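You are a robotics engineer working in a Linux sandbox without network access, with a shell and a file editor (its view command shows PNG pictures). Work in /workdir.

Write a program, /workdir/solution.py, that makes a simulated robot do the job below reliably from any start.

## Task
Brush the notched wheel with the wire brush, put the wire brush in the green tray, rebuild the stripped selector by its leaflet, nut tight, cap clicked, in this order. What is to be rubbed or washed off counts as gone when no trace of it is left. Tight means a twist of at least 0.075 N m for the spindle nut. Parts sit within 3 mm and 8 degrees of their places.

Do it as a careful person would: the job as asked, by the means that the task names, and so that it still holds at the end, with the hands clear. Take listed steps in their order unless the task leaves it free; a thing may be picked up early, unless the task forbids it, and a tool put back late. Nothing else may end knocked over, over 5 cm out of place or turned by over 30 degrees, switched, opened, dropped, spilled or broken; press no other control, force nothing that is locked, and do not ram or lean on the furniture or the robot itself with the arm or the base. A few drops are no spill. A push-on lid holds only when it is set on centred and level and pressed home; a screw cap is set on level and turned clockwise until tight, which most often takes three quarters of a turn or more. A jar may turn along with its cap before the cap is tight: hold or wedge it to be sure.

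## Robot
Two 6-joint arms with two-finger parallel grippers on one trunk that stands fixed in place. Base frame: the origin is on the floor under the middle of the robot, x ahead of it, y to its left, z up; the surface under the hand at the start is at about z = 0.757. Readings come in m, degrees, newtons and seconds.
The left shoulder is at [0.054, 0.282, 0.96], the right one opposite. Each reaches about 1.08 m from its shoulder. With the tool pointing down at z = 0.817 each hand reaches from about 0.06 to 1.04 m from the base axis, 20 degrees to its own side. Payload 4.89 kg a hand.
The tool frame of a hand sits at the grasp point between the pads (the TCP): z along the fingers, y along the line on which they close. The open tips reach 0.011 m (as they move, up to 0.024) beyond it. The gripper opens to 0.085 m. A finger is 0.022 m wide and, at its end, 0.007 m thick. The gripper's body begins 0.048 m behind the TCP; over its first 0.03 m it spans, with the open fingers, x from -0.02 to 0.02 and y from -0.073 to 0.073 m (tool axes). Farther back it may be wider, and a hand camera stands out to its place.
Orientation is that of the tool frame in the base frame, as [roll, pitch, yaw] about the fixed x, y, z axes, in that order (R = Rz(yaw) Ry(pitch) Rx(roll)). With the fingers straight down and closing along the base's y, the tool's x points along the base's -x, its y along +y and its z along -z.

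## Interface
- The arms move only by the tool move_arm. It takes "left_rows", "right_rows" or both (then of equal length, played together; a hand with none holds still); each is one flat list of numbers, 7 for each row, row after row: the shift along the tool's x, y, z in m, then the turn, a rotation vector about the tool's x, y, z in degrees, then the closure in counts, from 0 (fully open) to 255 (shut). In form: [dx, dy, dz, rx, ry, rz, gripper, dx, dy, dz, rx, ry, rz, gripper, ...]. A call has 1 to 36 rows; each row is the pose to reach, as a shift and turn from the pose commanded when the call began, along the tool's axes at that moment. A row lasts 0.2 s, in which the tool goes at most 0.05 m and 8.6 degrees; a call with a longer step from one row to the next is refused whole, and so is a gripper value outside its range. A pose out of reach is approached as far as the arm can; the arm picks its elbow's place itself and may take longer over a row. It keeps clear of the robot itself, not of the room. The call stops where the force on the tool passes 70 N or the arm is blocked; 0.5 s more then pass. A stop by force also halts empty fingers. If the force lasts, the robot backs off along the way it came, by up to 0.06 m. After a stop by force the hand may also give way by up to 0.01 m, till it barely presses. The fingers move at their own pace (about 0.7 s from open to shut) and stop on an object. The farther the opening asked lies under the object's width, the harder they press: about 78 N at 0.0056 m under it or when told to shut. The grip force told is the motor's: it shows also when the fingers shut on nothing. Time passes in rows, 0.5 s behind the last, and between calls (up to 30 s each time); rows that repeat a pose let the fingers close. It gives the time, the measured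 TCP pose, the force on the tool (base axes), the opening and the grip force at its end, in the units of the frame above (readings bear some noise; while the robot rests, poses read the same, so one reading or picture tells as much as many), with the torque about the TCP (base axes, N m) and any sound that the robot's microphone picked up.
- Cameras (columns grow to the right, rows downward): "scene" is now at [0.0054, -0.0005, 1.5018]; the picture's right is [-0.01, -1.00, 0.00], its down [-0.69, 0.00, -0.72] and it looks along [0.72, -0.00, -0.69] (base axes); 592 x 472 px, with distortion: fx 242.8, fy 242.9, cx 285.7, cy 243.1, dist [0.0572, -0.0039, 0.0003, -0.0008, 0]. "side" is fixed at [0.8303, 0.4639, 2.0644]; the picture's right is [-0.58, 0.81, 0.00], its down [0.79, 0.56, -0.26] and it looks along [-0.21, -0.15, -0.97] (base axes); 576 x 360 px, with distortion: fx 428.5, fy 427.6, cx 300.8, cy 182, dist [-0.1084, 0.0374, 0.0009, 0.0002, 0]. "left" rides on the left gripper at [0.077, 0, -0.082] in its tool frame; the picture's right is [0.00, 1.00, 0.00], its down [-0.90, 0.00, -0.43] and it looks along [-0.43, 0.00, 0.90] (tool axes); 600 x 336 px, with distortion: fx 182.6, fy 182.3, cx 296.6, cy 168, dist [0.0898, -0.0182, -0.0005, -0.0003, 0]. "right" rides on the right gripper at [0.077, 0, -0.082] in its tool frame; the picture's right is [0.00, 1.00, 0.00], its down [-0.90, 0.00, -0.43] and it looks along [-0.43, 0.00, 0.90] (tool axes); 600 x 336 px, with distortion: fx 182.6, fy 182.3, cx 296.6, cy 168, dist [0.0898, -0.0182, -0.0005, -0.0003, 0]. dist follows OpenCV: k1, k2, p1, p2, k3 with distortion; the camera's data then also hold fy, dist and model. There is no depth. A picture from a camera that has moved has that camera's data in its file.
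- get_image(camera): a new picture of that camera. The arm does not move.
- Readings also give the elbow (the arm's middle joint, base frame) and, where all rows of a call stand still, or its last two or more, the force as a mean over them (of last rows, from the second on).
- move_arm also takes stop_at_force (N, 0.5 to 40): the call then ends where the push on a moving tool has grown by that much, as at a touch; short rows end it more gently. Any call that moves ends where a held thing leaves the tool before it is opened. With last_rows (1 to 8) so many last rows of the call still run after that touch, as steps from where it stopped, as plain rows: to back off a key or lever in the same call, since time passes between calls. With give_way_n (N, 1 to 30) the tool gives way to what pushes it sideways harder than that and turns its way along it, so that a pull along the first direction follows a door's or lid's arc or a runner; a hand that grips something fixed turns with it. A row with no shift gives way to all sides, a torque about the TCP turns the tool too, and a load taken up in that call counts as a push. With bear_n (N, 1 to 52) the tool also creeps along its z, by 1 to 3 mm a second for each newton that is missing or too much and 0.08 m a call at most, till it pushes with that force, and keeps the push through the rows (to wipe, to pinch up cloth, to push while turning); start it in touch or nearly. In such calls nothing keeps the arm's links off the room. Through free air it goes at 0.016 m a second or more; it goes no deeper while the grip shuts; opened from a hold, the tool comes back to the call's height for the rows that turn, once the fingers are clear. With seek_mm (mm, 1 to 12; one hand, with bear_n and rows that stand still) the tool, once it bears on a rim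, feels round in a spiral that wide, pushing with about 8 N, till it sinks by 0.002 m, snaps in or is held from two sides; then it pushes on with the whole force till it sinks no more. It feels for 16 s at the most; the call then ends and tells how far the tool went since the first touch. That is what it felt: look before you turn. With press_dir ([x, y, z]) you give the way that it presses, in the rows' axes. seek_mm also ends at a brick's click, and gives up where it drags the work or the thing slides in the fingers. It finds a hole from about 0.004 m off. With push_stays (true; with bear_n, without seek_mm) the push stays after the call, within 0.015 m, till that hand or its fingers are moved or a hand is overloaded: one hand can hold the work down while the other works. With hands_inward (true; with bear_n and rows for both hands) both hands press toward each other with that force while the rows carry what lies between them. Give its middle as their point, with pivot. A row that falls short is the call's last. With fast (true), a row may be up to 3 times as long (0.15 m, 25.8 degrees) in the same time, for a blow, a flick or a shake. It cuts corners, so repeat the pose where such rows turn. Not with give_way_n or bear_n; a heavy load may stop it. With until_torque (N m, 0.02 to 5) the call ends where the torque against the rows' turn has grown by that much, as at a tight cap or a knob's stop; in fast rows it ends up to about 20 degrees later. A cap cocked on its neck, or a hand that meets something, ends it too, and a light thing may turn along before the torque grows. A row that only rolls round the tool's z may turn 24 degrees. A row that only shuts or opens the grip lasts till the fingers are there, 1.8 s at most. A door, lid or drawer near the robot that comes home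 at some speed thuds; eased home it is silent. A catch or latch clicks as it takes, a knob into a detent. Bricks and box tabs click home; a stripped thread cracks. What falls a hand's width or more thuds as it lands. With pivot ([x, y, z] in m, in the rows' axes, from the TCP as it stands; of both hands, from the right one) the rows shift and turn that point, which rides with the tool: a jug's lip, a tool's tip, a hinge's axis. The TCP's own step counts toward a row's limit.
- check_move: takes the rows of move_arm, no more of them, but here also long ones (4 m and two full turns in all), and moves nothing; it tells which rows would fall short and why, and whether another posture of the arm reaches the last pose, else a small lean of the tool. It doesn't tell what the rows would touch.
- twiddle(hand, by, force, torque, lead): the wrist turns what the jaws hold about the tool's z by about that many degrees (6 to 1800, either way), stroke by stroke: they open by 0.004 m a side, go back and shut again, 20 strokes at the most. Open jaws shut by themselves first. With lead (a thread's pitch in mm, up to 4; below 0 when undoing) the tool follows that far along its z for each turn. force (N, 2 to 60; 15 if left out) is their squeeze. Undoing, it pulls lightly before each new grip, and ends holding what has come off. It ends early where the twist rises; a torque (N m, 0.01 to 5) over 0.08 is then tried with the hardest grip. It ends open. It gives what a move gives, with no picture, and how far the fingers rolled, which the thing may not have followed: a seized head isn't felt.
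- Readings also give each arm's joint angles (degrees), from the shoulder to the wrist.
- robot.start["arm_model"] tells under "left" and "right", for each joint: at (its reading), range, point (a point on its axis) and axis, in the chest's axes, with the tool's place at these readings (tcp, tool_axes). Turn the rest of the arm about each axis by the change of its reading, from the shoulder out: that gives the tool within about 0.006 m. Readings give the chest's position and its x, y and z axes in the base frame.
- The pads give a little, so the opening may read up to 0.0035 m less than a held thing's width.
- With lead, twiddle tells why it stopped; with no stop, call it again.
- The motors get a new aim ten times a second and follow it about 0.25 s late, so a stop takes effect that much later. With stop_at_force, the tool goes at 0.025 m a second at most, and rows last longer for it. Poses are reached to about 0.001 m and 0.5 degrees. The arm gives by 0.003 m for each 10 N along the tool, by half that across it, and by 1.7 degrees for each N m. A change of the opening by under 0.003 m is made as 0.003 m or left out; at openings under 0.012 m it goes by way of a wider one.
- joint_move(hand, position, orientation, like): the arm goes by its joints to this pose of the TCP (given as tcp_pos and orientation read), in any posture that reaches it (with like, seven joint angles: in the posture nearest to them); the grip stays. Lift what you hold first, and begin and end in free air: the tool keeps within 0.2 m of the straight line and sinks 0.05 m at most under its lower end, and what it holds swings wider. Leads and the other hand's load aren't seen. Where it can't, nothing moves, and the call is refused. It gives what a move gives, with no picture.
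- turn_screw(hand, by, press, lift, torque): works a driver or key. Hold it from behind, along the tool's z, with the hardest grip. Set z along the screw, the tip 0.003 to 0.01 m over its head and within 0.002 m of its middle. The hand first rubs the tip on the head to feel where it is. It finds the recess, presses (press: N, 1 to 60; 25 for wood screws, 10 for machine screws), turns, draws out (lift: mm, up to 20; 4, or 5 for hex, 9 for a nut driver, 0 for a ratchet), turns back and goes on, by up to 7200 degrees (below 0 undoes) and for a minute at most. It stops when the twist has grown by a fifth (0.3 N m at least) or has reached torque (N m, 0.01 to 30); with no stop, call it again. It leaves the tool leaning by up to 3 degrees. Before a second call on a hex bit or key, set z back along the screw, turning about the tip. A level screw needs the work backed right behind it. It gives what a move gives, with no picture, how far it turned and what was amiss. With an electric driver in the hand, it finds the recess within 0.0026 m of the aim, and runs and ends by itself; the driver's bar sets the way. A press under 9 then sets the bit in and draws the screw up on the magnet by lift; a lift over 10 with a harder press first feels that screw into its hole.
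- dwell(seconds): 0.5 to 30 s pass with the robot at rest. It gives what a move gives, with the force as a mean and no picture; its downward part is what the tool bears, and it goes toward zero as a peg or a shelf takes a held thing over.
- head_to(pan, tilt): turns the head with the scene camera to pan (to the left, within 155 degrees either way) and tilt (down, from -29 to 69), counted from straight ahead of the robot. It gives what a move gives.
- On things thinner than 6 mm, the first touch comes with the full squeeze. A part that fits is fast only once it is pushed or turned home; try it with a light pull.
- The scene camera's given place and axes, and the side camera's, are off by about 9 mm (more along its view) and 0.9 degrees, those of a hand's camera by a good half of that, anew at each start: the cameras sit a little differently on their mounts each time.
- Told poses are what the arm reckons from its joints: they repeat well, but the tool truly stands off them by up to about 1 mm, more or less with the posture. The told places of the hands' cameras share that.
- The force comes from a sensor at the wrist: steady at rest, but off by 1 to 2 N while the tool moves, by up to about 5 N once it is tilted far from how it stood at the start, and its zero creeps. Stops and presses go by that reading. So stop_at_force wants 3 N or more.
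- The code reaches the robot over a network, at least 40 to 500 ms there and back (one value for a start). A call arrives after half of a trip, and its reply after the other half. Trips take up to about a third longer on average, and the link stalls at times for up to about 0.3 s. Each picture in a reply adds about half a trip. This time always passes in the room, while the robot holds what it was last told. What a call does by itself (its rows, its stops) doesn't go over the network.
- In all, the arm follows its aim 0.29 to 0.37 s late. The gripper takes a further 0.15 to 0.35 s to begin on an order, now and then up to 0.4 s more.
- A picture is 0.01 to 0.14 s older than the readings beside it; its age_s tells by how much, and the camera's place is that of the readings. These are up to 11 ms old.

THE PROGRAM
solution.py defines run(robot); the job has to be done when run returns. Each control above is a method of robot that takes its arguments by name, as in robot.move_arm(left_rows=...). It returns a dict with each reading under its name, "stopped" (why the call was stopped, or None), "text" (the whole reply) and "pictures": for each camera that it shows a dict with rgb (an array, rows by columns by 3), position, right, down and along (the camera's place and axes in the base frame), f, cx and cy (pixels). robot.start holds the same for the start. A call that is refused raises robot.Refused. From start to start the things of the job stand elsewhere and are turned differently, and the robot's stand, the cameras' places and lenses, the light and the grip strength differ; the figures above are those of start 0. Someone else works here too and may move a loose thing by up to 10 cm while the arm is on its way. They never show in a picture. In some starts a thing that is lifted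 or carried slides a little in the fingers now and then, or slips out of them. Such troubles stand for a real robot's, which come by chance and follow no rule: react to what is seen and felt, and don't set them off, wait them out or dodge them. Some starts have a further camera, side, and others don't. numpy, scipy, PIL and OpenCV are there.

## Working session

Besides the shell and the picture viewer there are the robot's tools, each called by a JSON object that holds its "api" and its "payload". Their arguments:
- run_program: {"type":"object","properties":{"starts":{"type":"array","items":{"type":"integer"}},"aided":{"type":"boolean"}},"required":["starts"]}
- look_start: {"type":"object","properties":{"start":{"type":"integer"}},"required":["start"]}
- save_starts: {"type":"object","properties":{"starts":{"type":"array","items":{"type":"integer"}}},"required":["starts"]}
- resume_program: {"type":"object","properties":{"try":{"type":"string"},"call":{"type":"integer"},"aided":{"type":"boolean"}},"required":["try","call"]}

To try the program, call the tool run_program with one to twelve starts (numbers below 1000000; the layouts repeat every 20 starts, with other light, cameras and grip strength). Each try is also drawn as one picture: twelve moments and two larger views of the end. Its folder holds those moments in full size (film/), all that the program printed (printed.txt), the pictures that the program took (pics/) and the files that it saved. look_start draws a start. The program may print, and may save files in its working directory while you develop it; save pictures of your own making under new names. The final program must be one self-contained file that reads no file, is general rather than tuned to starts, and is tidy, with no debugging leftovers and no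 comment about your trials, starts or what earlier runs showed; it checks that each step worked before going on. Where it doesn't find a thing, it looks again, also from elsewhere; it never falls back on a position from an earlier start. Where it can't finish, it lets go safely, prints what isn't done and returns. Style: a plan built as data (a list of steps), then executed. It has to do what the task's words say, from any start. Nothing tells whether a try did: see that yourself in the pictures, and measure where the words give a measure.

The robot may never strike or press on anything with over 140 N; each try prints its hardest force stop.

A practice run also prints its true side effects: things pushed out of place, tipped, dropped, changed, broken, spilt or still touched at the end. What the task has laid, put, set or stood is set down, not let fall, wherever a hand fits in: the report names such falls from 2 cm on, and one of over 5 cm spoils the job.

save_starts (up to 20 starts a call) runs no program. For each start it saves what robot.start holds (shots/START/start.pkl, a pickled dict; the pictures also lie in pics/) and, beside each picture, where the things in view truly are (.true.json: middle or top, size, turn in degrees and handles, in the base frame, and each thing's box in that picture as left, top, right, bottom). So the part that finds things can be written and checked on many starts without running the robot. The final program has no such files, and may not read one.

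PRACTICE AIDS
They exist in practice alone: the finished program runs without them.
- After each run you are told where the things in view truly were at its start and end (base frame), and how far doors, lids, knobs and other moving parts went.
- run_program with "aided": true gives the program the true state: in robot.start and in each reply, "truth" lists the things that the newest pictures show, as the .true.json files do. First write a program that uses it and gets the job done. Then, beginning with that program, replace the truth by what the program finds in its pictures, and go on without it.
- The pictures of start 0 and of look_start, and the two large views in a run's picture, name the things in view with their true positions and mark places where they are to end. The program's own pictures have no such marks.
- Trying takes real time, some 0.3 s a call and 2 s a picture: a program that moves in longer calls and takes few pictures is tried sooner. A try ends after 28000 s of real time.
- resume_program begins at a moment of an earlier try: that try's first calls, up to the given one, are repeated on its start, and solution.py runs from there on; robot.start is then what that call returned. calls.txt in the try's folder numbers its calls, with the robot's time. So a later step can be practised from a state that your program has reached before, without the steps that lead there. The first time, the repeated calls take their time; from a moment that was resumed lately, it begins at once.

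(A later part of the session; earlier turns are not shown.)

View /workdir/runs/046_start302/film.png

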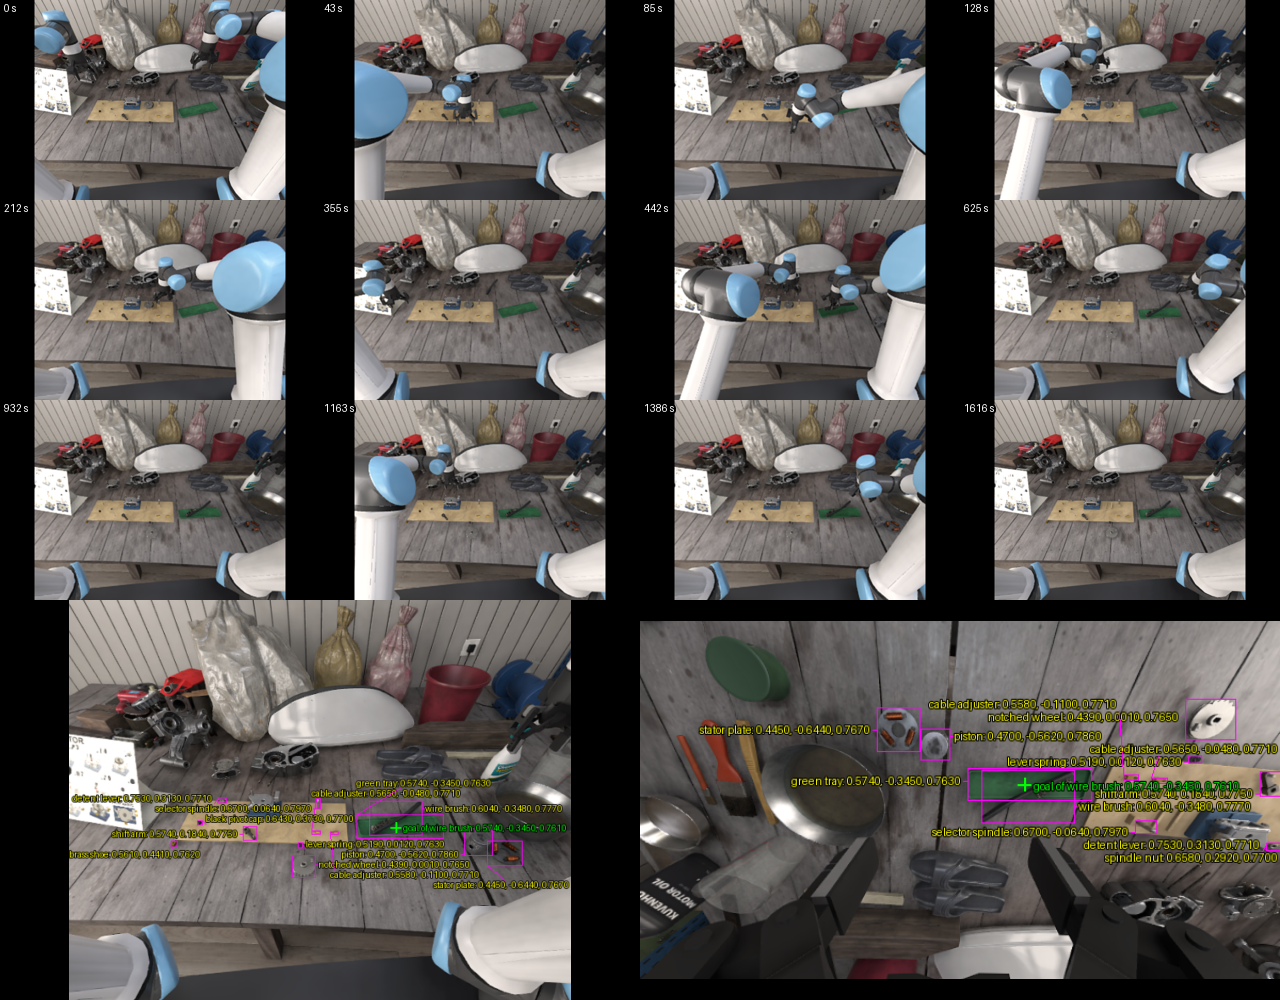

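```bash
cd /workdir; ls runs/046_start302 | head; ls runs/046_start302/pics | wc -l; cat runs/046_start302/printed.txt; wc -l src/*.py; grep -n "^def \|^class " src/*.py | head -250
```

```text
calls.txt
film
film.png
pics
printed.txt
solution.py
700
put the wire brush in the green tray: the brush does not lie in the tray
put the wire brush in the green tray: no hand can get at the wire brush
put the wire brush in the green tray: no hand can get at the wire brush
put the wire brush in the green tray: no hand can get at the wire brush
put the wire brush in the green tray: no hand can get at the wire brush
put the wire brush in the green tray: no hand can get at the wire brush
put the wire brush in the green tray: no hand can get at the wire brush
Not done: put the wire brush in the green tray; slide in the shift arm; put in the spindle; put on the notched wheel; screw the nut tight; turn the wheel back to its middle notch; put on the spring; put on the detent lever; put on the cap; press the cap until it clicks; put on the brass shoe; plug in the back cable adjuster; plug in the front cable adjuster; push the cable adjusters home; see that the wheel still stands straight; see that the wire brush is still in the green tray
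    91 src/00_base.py
   203 src/10_view.py
   281 src/20_model.py
    27 src/25_parts.py
   179 src/27_kinds.py
    36 src/30_find.py
    51 src/32_clutter.py
   273 src/34_search.py
   245 src/40_hand.py
   152 src/50_shop.py
   225 src/55_survey.py
   248 src/60_handle.py
   119 src/70_brush.py
   266 src/80_fit.py
    76 src/90_plan.py
  2472 total
src/00_base.py:24:def shift(x=0.0, y=0.0, z=0.0):
src/00_base.py:30:def turn(axis, degrees=1.0):
src/00_base.py:36:def apply(pose, points):
src/00_base.py:40:def rotvec(pose):
src/00_base.py:44:def nudge(step):
src/00_base.py:49:def raised(pose, height):
src/00_base.py:53:def scaled(pose, scale):
src/00_base.py:57:def unit(v):
src/00_base.py:61:def length(v):
src/00_base.py:65:def wrap(degrees, period=360.0):
src/00_base.py:69:def heading(v):
src/00_base.py:73:def angle(a, b):
src/00_base.py:77:def robust_solve(residuals, x, scales, steps):
src/10_view.py:7:def tip_reach(gap):
src/10_view.py:12:def corners(xs, ys, zs):
src/10_view.py:16:def tint_of(rgb):
src/10_view.py:22:class View:
src/10_view.py:112:def sample(image, pixels, mode=cv2.INTER_LINEAR):
src/10_view.py:123:def level_grid(frame, xs, ys, z=0.0, step=1.0):
src/10_view.py:128:def blur(image, sigma):
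src/10_view.py:134:def match_grain(views, centre, z, reach):
src/10_view.py:170:def calibrate(views, centre):
src/20_model.py:3:def disc(radius, x=0.0, y=0.0, sides=32):
src/20_model.py:8:def slab(x0, x1, y0, y1, radius=0.0):
src/20_model.py:16:def link(a, b, radius):
src/20_model.py:23:def keyed(radius, flat):
src/20_model.py:31:class Prism:
src/20_model.py:81:class Model:
src/20_model.py:166:class Body:
src/20_model.py:228:def find_edges(view, pixels, normals, reach):
src/20_model.py:244:def edge_rows(body, view, reach, blockers=()):
src/20_model.py:260:def in_plane(frame, turning=0):
src/20_model.py:266:def refine(body, views, freedom=FREE, reaches=(4, 3, 3, 2, 2, 1.5, 1.5), blockers=()):
src/25_parts.py:12:def toothed_rim():
src/27_kinds.py:1:def turns(axis, degrees):
src/27_kinds.py:5:def combined(*choices):
src/27_kinds.py:9:def is_brass(tint):
src/27_kinds.py:13:def is_steel(tint):
src/27_kinds.py:17:def is_black(tint):
src/27_kinds.py:21:def is_wood(tint):
src/27_kinds.py:25:def is_blue(tint):
src/27_kinds.py:29:def is_green(tint):
src/27_kinds.py:40:def spins(step, span=360):
src/27_kinds.py:44:def either_way_up(height):
src/27_kinds.py:48:class Grip:
src/27_kinds.py:76:def all_round(point, yaw, width, cost=0.0):
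src/27_kinds.py:82:class Part(Model):
src/30_find.py:3:def colour_map(views, grid, test):
src/30_find.py:12:def match_rectangles(views, centre, reach, yaws, rectangles):
src/30_find.py:30:def find_board(views, height):
src/32_clutter.py:3:def depth_points(view, others):
src/32_clutter.py:32:def clutter_points(views, bench):
src/34_search.py:7:class Relief:
src/34_search.py:44:def best_views(views, point, radius, count):
src/34_search.py:49:def uncovered(view, prisms):
src/34_search.py:58:def disagreement(views, relief, grid, prisms):
src/34_search.py:80:def find_lumps(views, relief, grid, prisms, least):
src/34_search.py:94:def dark_points(views, height):
src/34_search.py:107:def find_ridges(cloud, bench, span):
src/34_search.py:125:def guess_poses(part, scale, spot, views, relief):
src/34_search.py:161:def colour_share(body, views):
src/34_search.py:167:def rate(body, views, blockers=(), known=()):
src/34_search.py:191:def settle(guess, views, relief):
src/34_search.py:204:def polish(body, views, relief):
src/34_search.py:210:def on_own_merit(body, views, relief):
src/34_search.py:216:def search(parts, scale, ground, views, relief):
src/34_search.py:228:def best_shuffle(body, views, moves):
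src/34_search.py:239:def search_along(part, scale, line, views, relief):
src/34_search.py:258:def ranked(bodies):
src/34_search.py:262:def levelled(body, views, relief):
src/40_hand.py:6:class Trouble(Exception):
src/40_hand.py:10:def pointing(place, yaw=0.0, lean=0.0):
src/40_hand.py:15:def camera_at(place, yaw=0.0, lean=0.0):
src/40_hand.py:20:def share_in_sight(pose, points):
src/40_hand.py:26:def swing_and_twist(pose):
src/40_hand.py:33:def box_points(xs, ys, zs, step):
src/40_hand.py:38:def tube_points(start, end, radius):
src/40_hand.py:44:def finger_points(gap):
src/40_hand.py:52:def palm_points(gap):
src/40_hand.py:58:class Hand:
src/50_shop.py:24:class Workshop:
src/55_survey.py:4:def sight_board(shop):
src/55_survey.py:21:def measure_board(shop, views, growth=0):
src/55_survey.py:31:def calibrate_hand(shop, hand):
src/55_survey.py:41:def sight_tray(shop, views):
src/55_survey.py:52:def map_bench(shop):
src/55_survey.py:69:def take_stock(shop):
src/55_survey.py:86:def explain_clutter(shop, body):
src/55_survey.py:94:def note_found(shop, body):
src/55_survey.py:99:def missing_parts(shop):
src/55_survey.py:107:def brush_among(shop, views, cloud):
src/55_survey.py:125:def spot_brush(shop, views, cloud):
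src/55_survey.py:132:def unknown_lumps(shop, views, grid, least):
src/55_survey.py:138:def identify(shop, lump):
src/55_survey.py:152:def spot_parts(shop, views, grid):
src/55_survey.py:172:def bore_darkness(cap, views):
src/55_survey.py:180:def confirm(shop, body):
src/55_survey.py:196:def locate(shop, part):
src/55_survey.py:221:def is_still_there(body, view, blockers=()):
src/60_handle.py:8:class Hold(namedtuple("Hold", "cost hand body tool grip opening")):
src/60_handle.py:14:def cost_of(choice):
src/60_handle.py:18:def points_down(tool):
src/60_handle.py:22:def ways_to_hold(body, grips, hands, relief, seat=None, twins=None):
src/60_handle.py:45:def grips_from_above(body):
src/60_handle.py:61:def lies_free(shop, body, relief):
src/60_handle.py:65:def free_places(shop, body, rests, relief):
src/60_handle.py:77:def plan_move(holds, places, relief):
src/60_handle.py:92:def plan_pass(shop, body, relief):
src/60_handle.py:110:def feel_for_flats(hold, thickest):
src/60_handle.py:119:def close_on(hold):
src/60_handle.py:131:def pick(shop, body, hold):
src/60_handle.py:148:def let_go(hand):
src/60_handle.py:155:def set_down(shop, hand, pose):
src/60_handle.py:164:def pass_over(shop, giver, grip, pose):
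src/60_handle.py:186:def rearrange(shop, body, grips, hands, seat):
src/60_handle.py:212:def make_ready(shop, part, grips, hands, seat=None):
src/60_handle.py:225:def fetch(shop, part, grips, hands, seat=None):
src/60_handle.py:232:def empty_hand(shop, hand):
src/70_brush.py:9:def over_tray(shop, hand):
src/70_brush.py:15:def wait_over_tray(shop, hand):
src/70_brush.py:19:def brushing_poses(shop, holder, brusher):
src/70_brush.py:35:def dirty_notches(holder):
src/70_brush.py:48:def scrub(brusher, brush):
src/70_brush.py:64:def brush_wheel(shop):
src/70_brush.py:95:def put_wheel_aside(shop):
src/70_brush.py:103:def brush_is_stowed(shop):
src/70_brush.py:108:def stow_brush(shop):
src/80_fit.py:8:def check_hold(hand):
src/80_fit.py:18:def sight_selector(shop, hand, facing=None, focus=SELECTOR_TOP, floor=OVER_SELECTOR):
src/80_fit.py:45:def twist(shop, body):
src/80_fit.py:50:def sits(shop, body, views):
src/80_fit.py:61:def is_seen_seated(shop, hand):
src/80_fit.py:69:def push_home(hand, seat, way, stroke):
src/80_fit.py:104:def put_on(shop, hand, seat, stroke):
src/80_fit.py:109:def slide_in_arm(shop, hand, seat, stroke):
src/80_fit.py:121:def screw_on_nut(shop, hand, seat, stroke):
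src/80_fit.py:146:def put_on_lever(shop, hand, seat, stroke):
src/80_fit.py:156:def put_on_shoe(shop, hand, seat, stroke):
src/80_fit.py:165:def plug_in(shop, hand, seat, stroke):
src/80_fit.py:176:def bring_to_seat(shop, part, seat, grips, method, stroke):
src/80_fit.py:200:def fit(shop, part, seat, **how):
src/80_fit.py:216:def centre_wheel(shop, tolerance):
src/80_fit.py:237:def click_cap(shop):
src/80_fit.py:254:def nudge_adjusters(shop):
src/90_plan.py:48:def empty_hands(shop):
src/90_plan.py:53:def carry_out(shop, step):
src/90_plan.py:66:def withdraw(shop):
src/90_plan.py:72:def run(robot):
```

```bash
cd /workdir && cat src/70_brush.py src/60_handle.py src/90_plan.py
```

```text
# ---------------------------------------------------------------- brushing

WHEEL_GRIPS = [Grip((0, 0, 14.5), yaw, 22, cost=abs(yaw) / 4) for yaw in (-18, -33, -48)]
BRUSH_GRIPS = [Grip((60, 0, 22), yaw, 18, depth=10) for yaw in (0, 180)]
BRISTLES, STROKE = 70.0, 22.0


def over_tray(shop, hand):
    """The pose of the held brush on the tray's floor, turned the way that suits the hand."""
    poses = [shop.tray.frame(0, 0, 4) @ spin for spin in spins(180)]
    return min(poses, key=lambda pose: hand.strain(hand.holding(pose)))


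def wait_over_tray(shop, hand):
    shop.travel(hand, hand.within_reach(hand.holding(raised(over_tray(shop, hand), 25))))


def brushing_poses(shop, holder, brusher):
    """The wheel's pose for brushing, low over the bench, and the brush's pose on its rim."""
    relief, side = shop.relief(), holder.side
    bristles_ahead = turn(Z, 0 if brusher.load.pose[0, 0] < 0 else 180)
    for height, back, aside in itertools.product(range(50, 200, 15), (30, 60, 0, 90, -30), (0, 60, -60)):
        wheel = shop.front @ shift(back, aside, height) @ turn(X, -45 * side) @ turn(Z, 90 * side)
        rim = holder.load.at(wheel).frame(-38.5, 0, 5) @ turn(Z, -90 * side) @ turn(X, 90 * side)
        brush = rim @ bristles_ahead @ shift(-BRISTLES * shop.scale)
        strokes = [brush @ shift(way * STROKE) for way in (-1, 1)]
        if (all(holder.is_clear(holder.holding(wheel @ turn(Z, a)), relief, holder.gap) for a in NOTCHES[::2])
                and all(brusher.is_clear(brusher.holding(pose), relief, brusher.gap) for pose in strokes)
                and min(apply(pose, BRUSH.vertices)[:, 0].min() for pose in strokes) > 250):
            return wheel, brush
    raise Trouble("there is no room for brushing")


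def dirty_notches(holder):
    """The notches of the held wheel whose rims look darker than the metal further in."""
    view = holder.look()
    wheel = refine(holder.held, [view], in_plane(holder.pose, turning=3), (2.5, 2, 1.5))

    def lightness(degrees, radii):
        points = [turn(Z, degrees + d)[:3, :3] @ (-radius, 0, 10) for d in (-1, 0, 1) for radius in radii]
        return view.colours(wheel.world(points))[0].mean()

    return [notch for notch in NOTCHES
            if any(lightness(notch + d, (33.5, 34.5)) < 0.85 * lightness(notch + d, (28, 29)) for d in (-4, 4))]


def scrub(brusher, brush):
    """Rub the bristles to and fro over the rim with a steady push."""
    def tool(along, height):
        return brusher.holding(brush @ shift(along, 0, height))

    brusher.go(tool(0, 6))
    if not brusher.touch(tool(0, -10), step=1.5):
        brusher.go(tool(0, 15))
        raise Trouble("the bristles missed the wheel")
    for _ in range(2):
        height = (inv(brush) @ brusher.held.pose)[2, 3]
        brusher.play([tool(STROKE * np.sin(row * np.pi / 3), height) for row in range(1, 37)], bear_n=5)
        brusher.check_load()
    brusher.go(tool(0, 15))


def brush_wheel(shop):
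    brusher = shop.nearer_hand(shop.tray.middle)
    holder = shop.other(brusher)
    make_ready(shop, WHEEL, WHEEL_GRIPS, [holder])
    fetch(shop, BRUSH, BRUSH_GRIPS, [brusher])
    wait_over_tray(shop, brusher)
    fetch(shop, WHEEL, WHEEL_GRIPS, [holder])
    wheel, brush = brushing_poses(shop, holder, brusher)
    shop.travel(holder, holder.holding(wheel))
    ready = brusher.holding(brush @ shift(0, 0, 20))
    aside = shift(*170 * brusher.side * shop.front[:3, 1]) @ ready
    shop.travel(brusher, aside)
    notches = dirty_notches(holder) or NOTCHES
    try:
        for _ in range(4):
            check_hold(holder)
            brusher.go(ready)
            for notch in notches:
                holder.go(holder.holding(wheel @ turn(Z, -notch)))
                scrub(brusher, brush)
            brusher.go(ready, aside)
            holder.go(holder.holding(wheel))
            notches = dirty_notches(holder)
            if not notches:
                break
    finally:
        brusher.move(aside)
    if notches:
        raise Trouble("some crust is left on the wheel")


def put_wheel_aside(shop):
    loaded = {hand.load.model: hand for hand in shop.hands if hand.load}
    if BRUSH in loaded:
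        wait_over_tray(shop, loaded[BRUSH])
    if WHEEL in loaded:
        empty_hand(shop, loaded[WHEEL])


def brush_is_stowed(shop):
    brush = locate(shop, BRUSH)
    return brush and np.all(np.abs(shop.tray.local(brush.world(BRUSH.vertices))) < (148, 38, 42))


def stow_brush(shop):
    hand = next((hand for hand in shop.hands if hand.load), None)
    if not hand and brush_is_stowed(shop):
        return
    hand = hand or fetch(shop, BRUSH, BRUSH_GRIPS, [shop.nearer_hand(shop.tray.middle)])
    if not sight_tray(shop, shop.inspect(shop.tray.feelers, hand)):
        raise Trouble("the green tray is not in sight")
    check_hold(hand)
    set_down(shop, hand, over_tray(shop, hand))
    if not brush_is_stowed(shop):
        raise Trouble("the brush does not lie in the tray")


# ---------------------------------------------------------------- taking and setting down

STAND_OFF = 25.0
STEEPEST = 62.0


class Hold(namedtuple("Hold", "cost hand body tool grip opening")):
    def tool_at(self, pose):
        """The tool's pose once the body is at this pose."""
        return pose @ inv(self.body.pose) @ self.tool


def cost_of(choice):
    return choice[0]


def points_down(tool):
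    return tool[2, 2] < -np.cos(np.radians(STEEPEST))


def ways_to_hold(body, grips, hands, relief, seat=None, twins=None):
    """The holds that have room at the body (and reach its seat, if one is given), the best first."""
    def finger_room(twin, grip):
        width = grip.width * body.scale
        tools = [(cost, tool) for cost, tool in grip.eased(twin)
                 if relief.lift(apply(tool, finger_points(round(width))), 0) < -0.2]
        for (room, margin, extra), (cost, tool) in itertools.product(((4, 3, 0), (3, 1, 8), (1.5, 1, 20)), tools):
            if relief.lift(apply(tool, finger_points(round(width + 2 * room))), margin) < -0.2:
                yield cost + extra, tool, min(width + 2 * room, FULL_GAP), margin

    holds, twins = [], [body.at(body.pose @ scaled(twin, body.scale)) for twin in twins or body.model.twins]
    for twin, grip in itertools.product(twins, grips):
        if not points_down(twin.pose @ grip.attitude):
            continue
        roomiest = sorted(finger_room(twin, grip), key=cost_of)[:1]
        for (cost, tool, opening, margin), hand in itertools.product(roomiest, hands):
            later = [] if seat is None else [raised(grip.tool(twin.at(seat)), height) for height in (0, 70)]
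            room = (hand.clearance(tool @ shift(0, 0, -back), opening, relief, margin) for back in (0, 8, STAND_OFF))
            if hand.reaches(raised(tool, STAND_OFF), *later) and all(height > 0.2 for height in room):
                holds.append(Hold(cost + sum(map(hand.strain, [tool] + later[:1])), hand, twin, tool, grip, opening))
    return sorted(holds, key=cost_of)


def grips_from_above(body):
    """Rough grips across a body, however it lies."""
    for yaw, point in itertools.product(range(0, 360, 15), body.world([body.model.mass_centre, body.model.head])):
        frame = shift(*point[:2], body.foot) @ turn(Z, yaw)
        x, y, z = apply(inv(frame), body.world(body.model.skin[::10])).T
        for ahead, share in itertools.product((0, -7.5, 7.5), (0.15, 0.6)):
            between = np.abs(x + ahead) < 12
            low, high = y[between].min(), y[between].max()
            middle = apply(frame, (0, (low + high) / 2, share * z[between].max()))
            if high - low < FULL_GAP - 7:
                cost = (high - low) + abs(ahead) / 2 + 30 * share
                grip = Grip(body.local(middle), 0, (high - low) / body.scale, 0, 0, ahead, cost, rough=True)
                grip.attitude[:3, :3] = (inv(body.pose) @ frame @ DOWN)[:3, :3]
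                yield grip


def lies_free(shop, body, relief):
    return relief.height(body.feelers, 30).max() < shop.bench + 1


def free_places(shop, body, rests, relief):
    """The body on a free spot of the bench in front of the board, in each of these rests and turned all round."""
    for rest, spin in itertools.product(rests, spins(30)):
        turned = body.at(shop.front @ spin @ rest)
        for aside, back in itertools.product((0, 70, -70, 140, -140, 210, -210), (0, -35)):
            spot = apply(shop.front, (back, aside, 0))
            placed = body.at(shift(*spot - [*turned.middle[:2], turned.foot]) @ turned.pose)
            if lies_free(shop, placed, relief) and apply(inv(shop.front), placed.feelers)[:, 0].min() > -80:
                yield placed
                break


def plan_move(holds, places, relief):
    """The best of these holds and places (given with their costs) for moving a body, or None."""
    pairs = [(hold, cost, placed.pose, hold.tool_at(placed.pose)) for hold in holds for cost, placed in places]
    pairs = [(hold.cost + cost + hold.hand.strain(tool), hold, pose, tool)
             for hold, cost, pose, tool in pairs if points_down(tool)]
    best = np.inf, None
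    for cost, hold, pose, tool in sorted(pairs, key=cost_of):
        if cost >= best[0]:
            break
        drop = max(0.0, 0.5 - hold.hand.clearance(tool, hold.opening, relief, 1))
        if drop < 10:
            best = min(best, (cost + 4 * drop, (hold, pose)), key=cost_of)
    return best[1]


def plan_pass(shop, body, relief):
    """A hold, the other hand's grip and a pose in the air for handing a body over, or None."""
    plans, front = [], shop.front
    for giving, taking in body.model.passes:
        for hold in ways_to_hold(body, [giving], shop.hands, relief):
            giver, taker = hold.hand, shop.other(hold.hand)
            a, b = giving.attitude[:3, 2], taking.attitude[:3, 2]
            attitude = np.eye(4)
            attitude[:3, :3] = Rotation.align_vectors([-Z, Y * giver.side], [unit(a + b), unit(b - a)])[0].as_matrix()
            for back, yaw in itertools.product((0, 50, 100), (0, 25, -25)):
                pose = front @ shift(back, 0, 130) @ turn(Z, yaw) @ attitude
                tools = hold.tool_at(pose), taking.tool(body.at(pose))
                if giver.is_clear(tools[0], relief, hold.opening) and taker.is_clear(tools[1], relief, 40):
                    cost = hold.cost + giver.strain(tools[0]) + taker.strain(tools[1]) + abs(yaw)
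                    plans.append((cost, hold, taking, pose))
    return min(plans, key=cost_of)[1:] if plans else None


def feel_for_flats(hold, thickest):
    """Grip the standing spindle from other sides until the pads lie on its flats."""
    for degrees in (-60, -30, 30, 60, 90):
        if hold.hand.gap > thickest:
            hold.hand.grip(hold.opening)
            hold.hand.go(hold.tool @ turn(Z, degrees))
            hold.hand.grip(0)


def close_on(hold):
    """Creep up to a body and grip it; tells whether the fingers got there and have it between them."""
    hand, width = hold.hand, hold.grip.width * hold.body.scale
    hand.touch(hold.tool, force=6, step=4)
    if length((hand.pose - hold.tool)[:3, 3]) > 2:
        return False
    hand.grip(0)
    if hold.body.model is SPINDLE and not hold.grip.rough:
        feel_for_flats(hold, width + 0.7)
    return hand.gap > 3 and (hold.grip.rough or abs(hand.gap - width) < 2)


def pick(shop, body, hold):
    hand, tool, name = hold.hand, hold.tool, body.model.name
    shop.travel(hand, tool @ shift(0, 0, -STAND_OFF), hold.opening)
    if not is_still_there(body, hand.look()):
        raise Trouble(f"the {name} has been moved")
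    if not close_on(hold):
        hand.balks.append(tool)
        hand.grip(hold.opening)
        hand.go(hand.aim @ shift(0, 0, -STAND_OFF), step=8)
        raise Trouble(f"the fingers missed the {name}")
    held = inv(tool) @ hold.body.pose
    held[:3, 3] += (inv(hand.pose) @ tool)[:3, 3] * [1, 0, 1]
    hand.load, hand.heard_snap = hold.body.at(held), False
    shop.loose.remove(body)
    hand.go(raised(hand.aim, STAND_OFF), step=5)


def let_go(hand):
    """Open the fingers a little and draw them back."""
    hand.load = None
    hand.grip(hand.gap + 7)
    hand.go(hand.aim @ shift(0, 0, -STAND_OFF), step=6)


def set_down(shop, hand, pose):
    """Lower the load to this pose until it bears, and leave it there."""
    tool = hand.holding(pose)
    shop.travel(hand, raised(tool, 16))
    hand.touch(raised(tool, -4), step=1.5)
    shop.loose.append(Body(hand.load.model, pose, shop.scale))
    let_go(hand)


def pass_over(shop, giver, grip, pose):
    """Hand the load over at this pose; gives the hand that has it then."""
    taker = shop.other(giver)
    shop.travel(giver, giver.holding(pose))
    body = giver.held
    tool, width = grip.tool(body), grip.width * body.scale
    shop.travel(taker, taker.within_reach(tool @ shift(0, 0, -150)), width + 14)
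    taker.go(tool @ shift(0, 0, -STAND_OFF))
    if not taker.touch(tool, force=6, step=4):
        taker.grip(0)
    if abs(taker.gap - width) > 3:
        taker.grip(width + 14)
        taker.go(tool @ shift(0, 0, -100), step=10)
        shop.park(taker)
        raise Trouble(f"the {body.model.name} could not be handed over")
    taker.load = body.at(inv(tool) @ body.pose)
    let_go(giver)
    giver.go(giver.within_reach(giver.aim @ shift(0, 0, -100)))
    shop.park(giver)
    return taker


def rearrange(shop, body, grips, hands, seat):
    """Move a body one stage nearer to being taken with one of the grips: upright, on its side or into the open."""
    part, relief = body.model, shop.relief(without=body)
    free_hands = [hand for hand in shop.hands if not hand.load]
    holds = ways_to_hold(body, part.carries, free_hands, relief)
    places = list(free_places(shop, body, part.rests, relief))
    move = plan_move(holds, [(hold.cost + 5 * placed.middle[2], placed) for placed in places
                             for hold in ways_to_hold(placed, grips, hands, relief, seat)[:1]], relief)
    if not move and angle(body.pose[:3, 2], Z) > 115:
        move = plan_move(holds, [(0, placed) for placed in places], relief)
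    if not move and len(free_hands) == 2:
        handover = plan_pass(shop, body, relief)
        if handover:
            hold, grip, pose = handover
            pick(shop, body, hold)
            return empty_hand(shop, pass_over(shop, hold.hand, grip, pose))
        holds = ways_to_hold(body, list(grips_from_above(body)), free_hands, relief, twins=UPRIGHT)
        as_it_lies = shift(*-body.pose[:3, 3]) @ body.pose
        move = plan_move(holds, [(0, placed) for placed in free_places(shop, body, [as_it_lies], relief)], relief)
    if not move:
        raise Trouble(f"no hand can get at the {part.name}")
    hold, pose = move
    pick(shop, body, hold)
    return set_down(shop, hold.hand, pose)


def make_ready(shop, part, grips, hands, seat=None):
    """Find a part, and move or turn it over until one of these hands can take it with one of these grips."""
    for _ in range(5):
        body = locate(shop, part)
        if not body:
            raise Trouble(f"the {part.name} is not to be found")
        holds = ways_to_hold(body, grips, hands, shop.relief(without=body), seat)
        if holds:
            return body, holds[0]
        rearrange(shop, body, grips, hands, seat)
    raise Trouble(f"the {part.name} does not come to lie right")


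def fetch(shop, part, grips, hands, seat=None):
    """Take a part; gives the hand that holds it."""
    body, hold = make_ready(shop, part, grips, hands, seat)
    pick(shop, body, hold)
    return hold.hand


def empty_hand(shop, hand):
    """After trouble: note where a lost load fell, or set a held one down on the bench."""
    if hand.lost_load:
        part = hand.load.model
        fallen = hand.held.line @ part.rests[0] @ shift(*-part.middle)
        shop.loose.append(shop.ground().rested(Body(part, fallen, shop.scale)))
        let_go(hand)
    elif hand.load:
        relief, body = shop.relief(), hand.held
        for rest in (*body.model.rests, DOWN @ hand.load.pose):
            poses = [placed.pose for placed in free_places(shop, body, [rest], relief)]
            poses = [pose for pose in poses if points_down(hand.holding(pose))
                     and hand.clearance(hand.holding(pose), hand.gap + 7, relief, 1) > -10]
            if poses:
                return set_down(shop, hand, min(poses, key=lambda pose: hand.strain(hand.holding(pose))))
        raise Trouble(f"there is no room for the {body.model.name}")


# ---------------------------------------------------------------- the plan

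Step = namedtuple("Step", "title action details", defaults=[{}])
ADJUSTER_GRIPS = [Grip((7, 0, 0), 180, 12.7, ahead=6.5)]

PLAN = [
    Step("map the bench", map_bench),
    Step("find the parts", take_stock),
    Step("brush the notched wheel", brush_wheel),
    Step("set the notched wheel down", put_wheel_aside),
    Step("put the wire brush in the green tray", stow_brush),
    Step("slide in the shift arm", fit, dict(
        part=ARM, seat=shift(0, 0, 25), method=slide_in_arm, stroke=36,
        grips=[Grip((0, -42, 4.5), 90, 12, depth=3)])),
    Step("put in the spindle", fit, dict(
        part=SPINDLE, seat=shift(0, 0, 25), method=put_on, stroke=42,
        grips=[Grip((0, 0, 51), 90, 8.2, depth=6)])),
    Step("put on the notched wheel", fit, dict(
        part=WHEEL, seat=shift(0, 0, 65.5), method=put_on, stroke=30, grips=WHEEL_GRIPS)),
    Step("screw the nut tight", fit, dict(
        part=NUT, seat=shift(0, 0, 83.5) @ turn(Z, 90), method=screw_on_nut, stroke=12,
        grips=[Grip((0, 0, 5.5), 0, 12.9)])),
    Step("turn the wheel back to its middle notch", centre_wheel, dict(tolerance=2.5)),
    Step("put on the spring", fit, dict(
        part=SPRING, seat=shift(*POST, 62.5) @ turn(Z, -31), method=put_on, stroke=32,
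        grips=[Grip((0, 0, 9), 0, 12.8, depth=4, ahead=3), Grip((0, 0, 9), 180, 12.8, depth=4, ahead=-3)])),
    Step("put on the detent lever", fit, dict(
        part=LEVER, seat=shift(*POST, 75.3), method=put_on_lever, stroke=19,
        grips=[Grip((0, 0, 5), 97, 14, lean, depth=3, ahead=2) for lean in (-18, 0, 18)])),
    Step("put on the cap", fit, dict(
        part=CAP, seat=shift(*POST, 85) @ turn(Z, 90), method=put_on, stroke=10,
        grips=[Grip((0, 0, 5.5), 0, 13.9)])),
    Step("press the cap until it clicks", click_cap),
    Step("put on the brass shoe", fit, dict(
        part=SHOE, seat=shift(*PIN, 34), method=put_on_shoe, stroke=14,
        grips=[Grip((0, 0, 5.5), 90, 18, ahead=5)])),
    *[Step(f"plug in the {which} cable adjuster", fit, dict(
        part=ADJUSTER, seat=shift(*socket) @ turn(X, 30), method=plug_in, stroke=18, grips=ADJUSTER_GRIPS))
      for which, socket in zip(("back", "front"), SOCKETS)],
    Step("push the cable adjusters home", nudge_adjusters),
    Step("see that the wheel still stands straight", centre_wheel, dict(tolerance=5)),
    Step("see that the wire brush is still in the green tray", stow_brush),
]
ATTEMPTS = 7


def empty_hands(shop):
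    for hand in sorted(shop.hands, key=lambda hand: not hand.lost_load):
        empty_hand(shop, hand)


def carry_out(shop, step):
    """Do a step, starting it afresh with empty hands after any trouble; tells whether it got done."""
    for attempt in range(ATTEMPTS):
        try:
            if attempt:
                empty_hands(shop)
            step.action(shop, **step.details)
            return True
        except Exception as trouble:
            print(f"{step.title}: {trouble}")
    return False


def withdraw(shop):
    empty_hands(shop)
    for hand in shop.hands:
        shop.park(hand)


def run(robot):
    shop = Workshop(robot)
    undone = list(itertools.dropwhile(lambda step: carry_out(shop, step), PLAN))
    carry_out(shop, Step("withdraw the hands", withdraw))
    print("Not done: " + "; ".join(step.title for step in undone) if undone else "All steps are done.")
```

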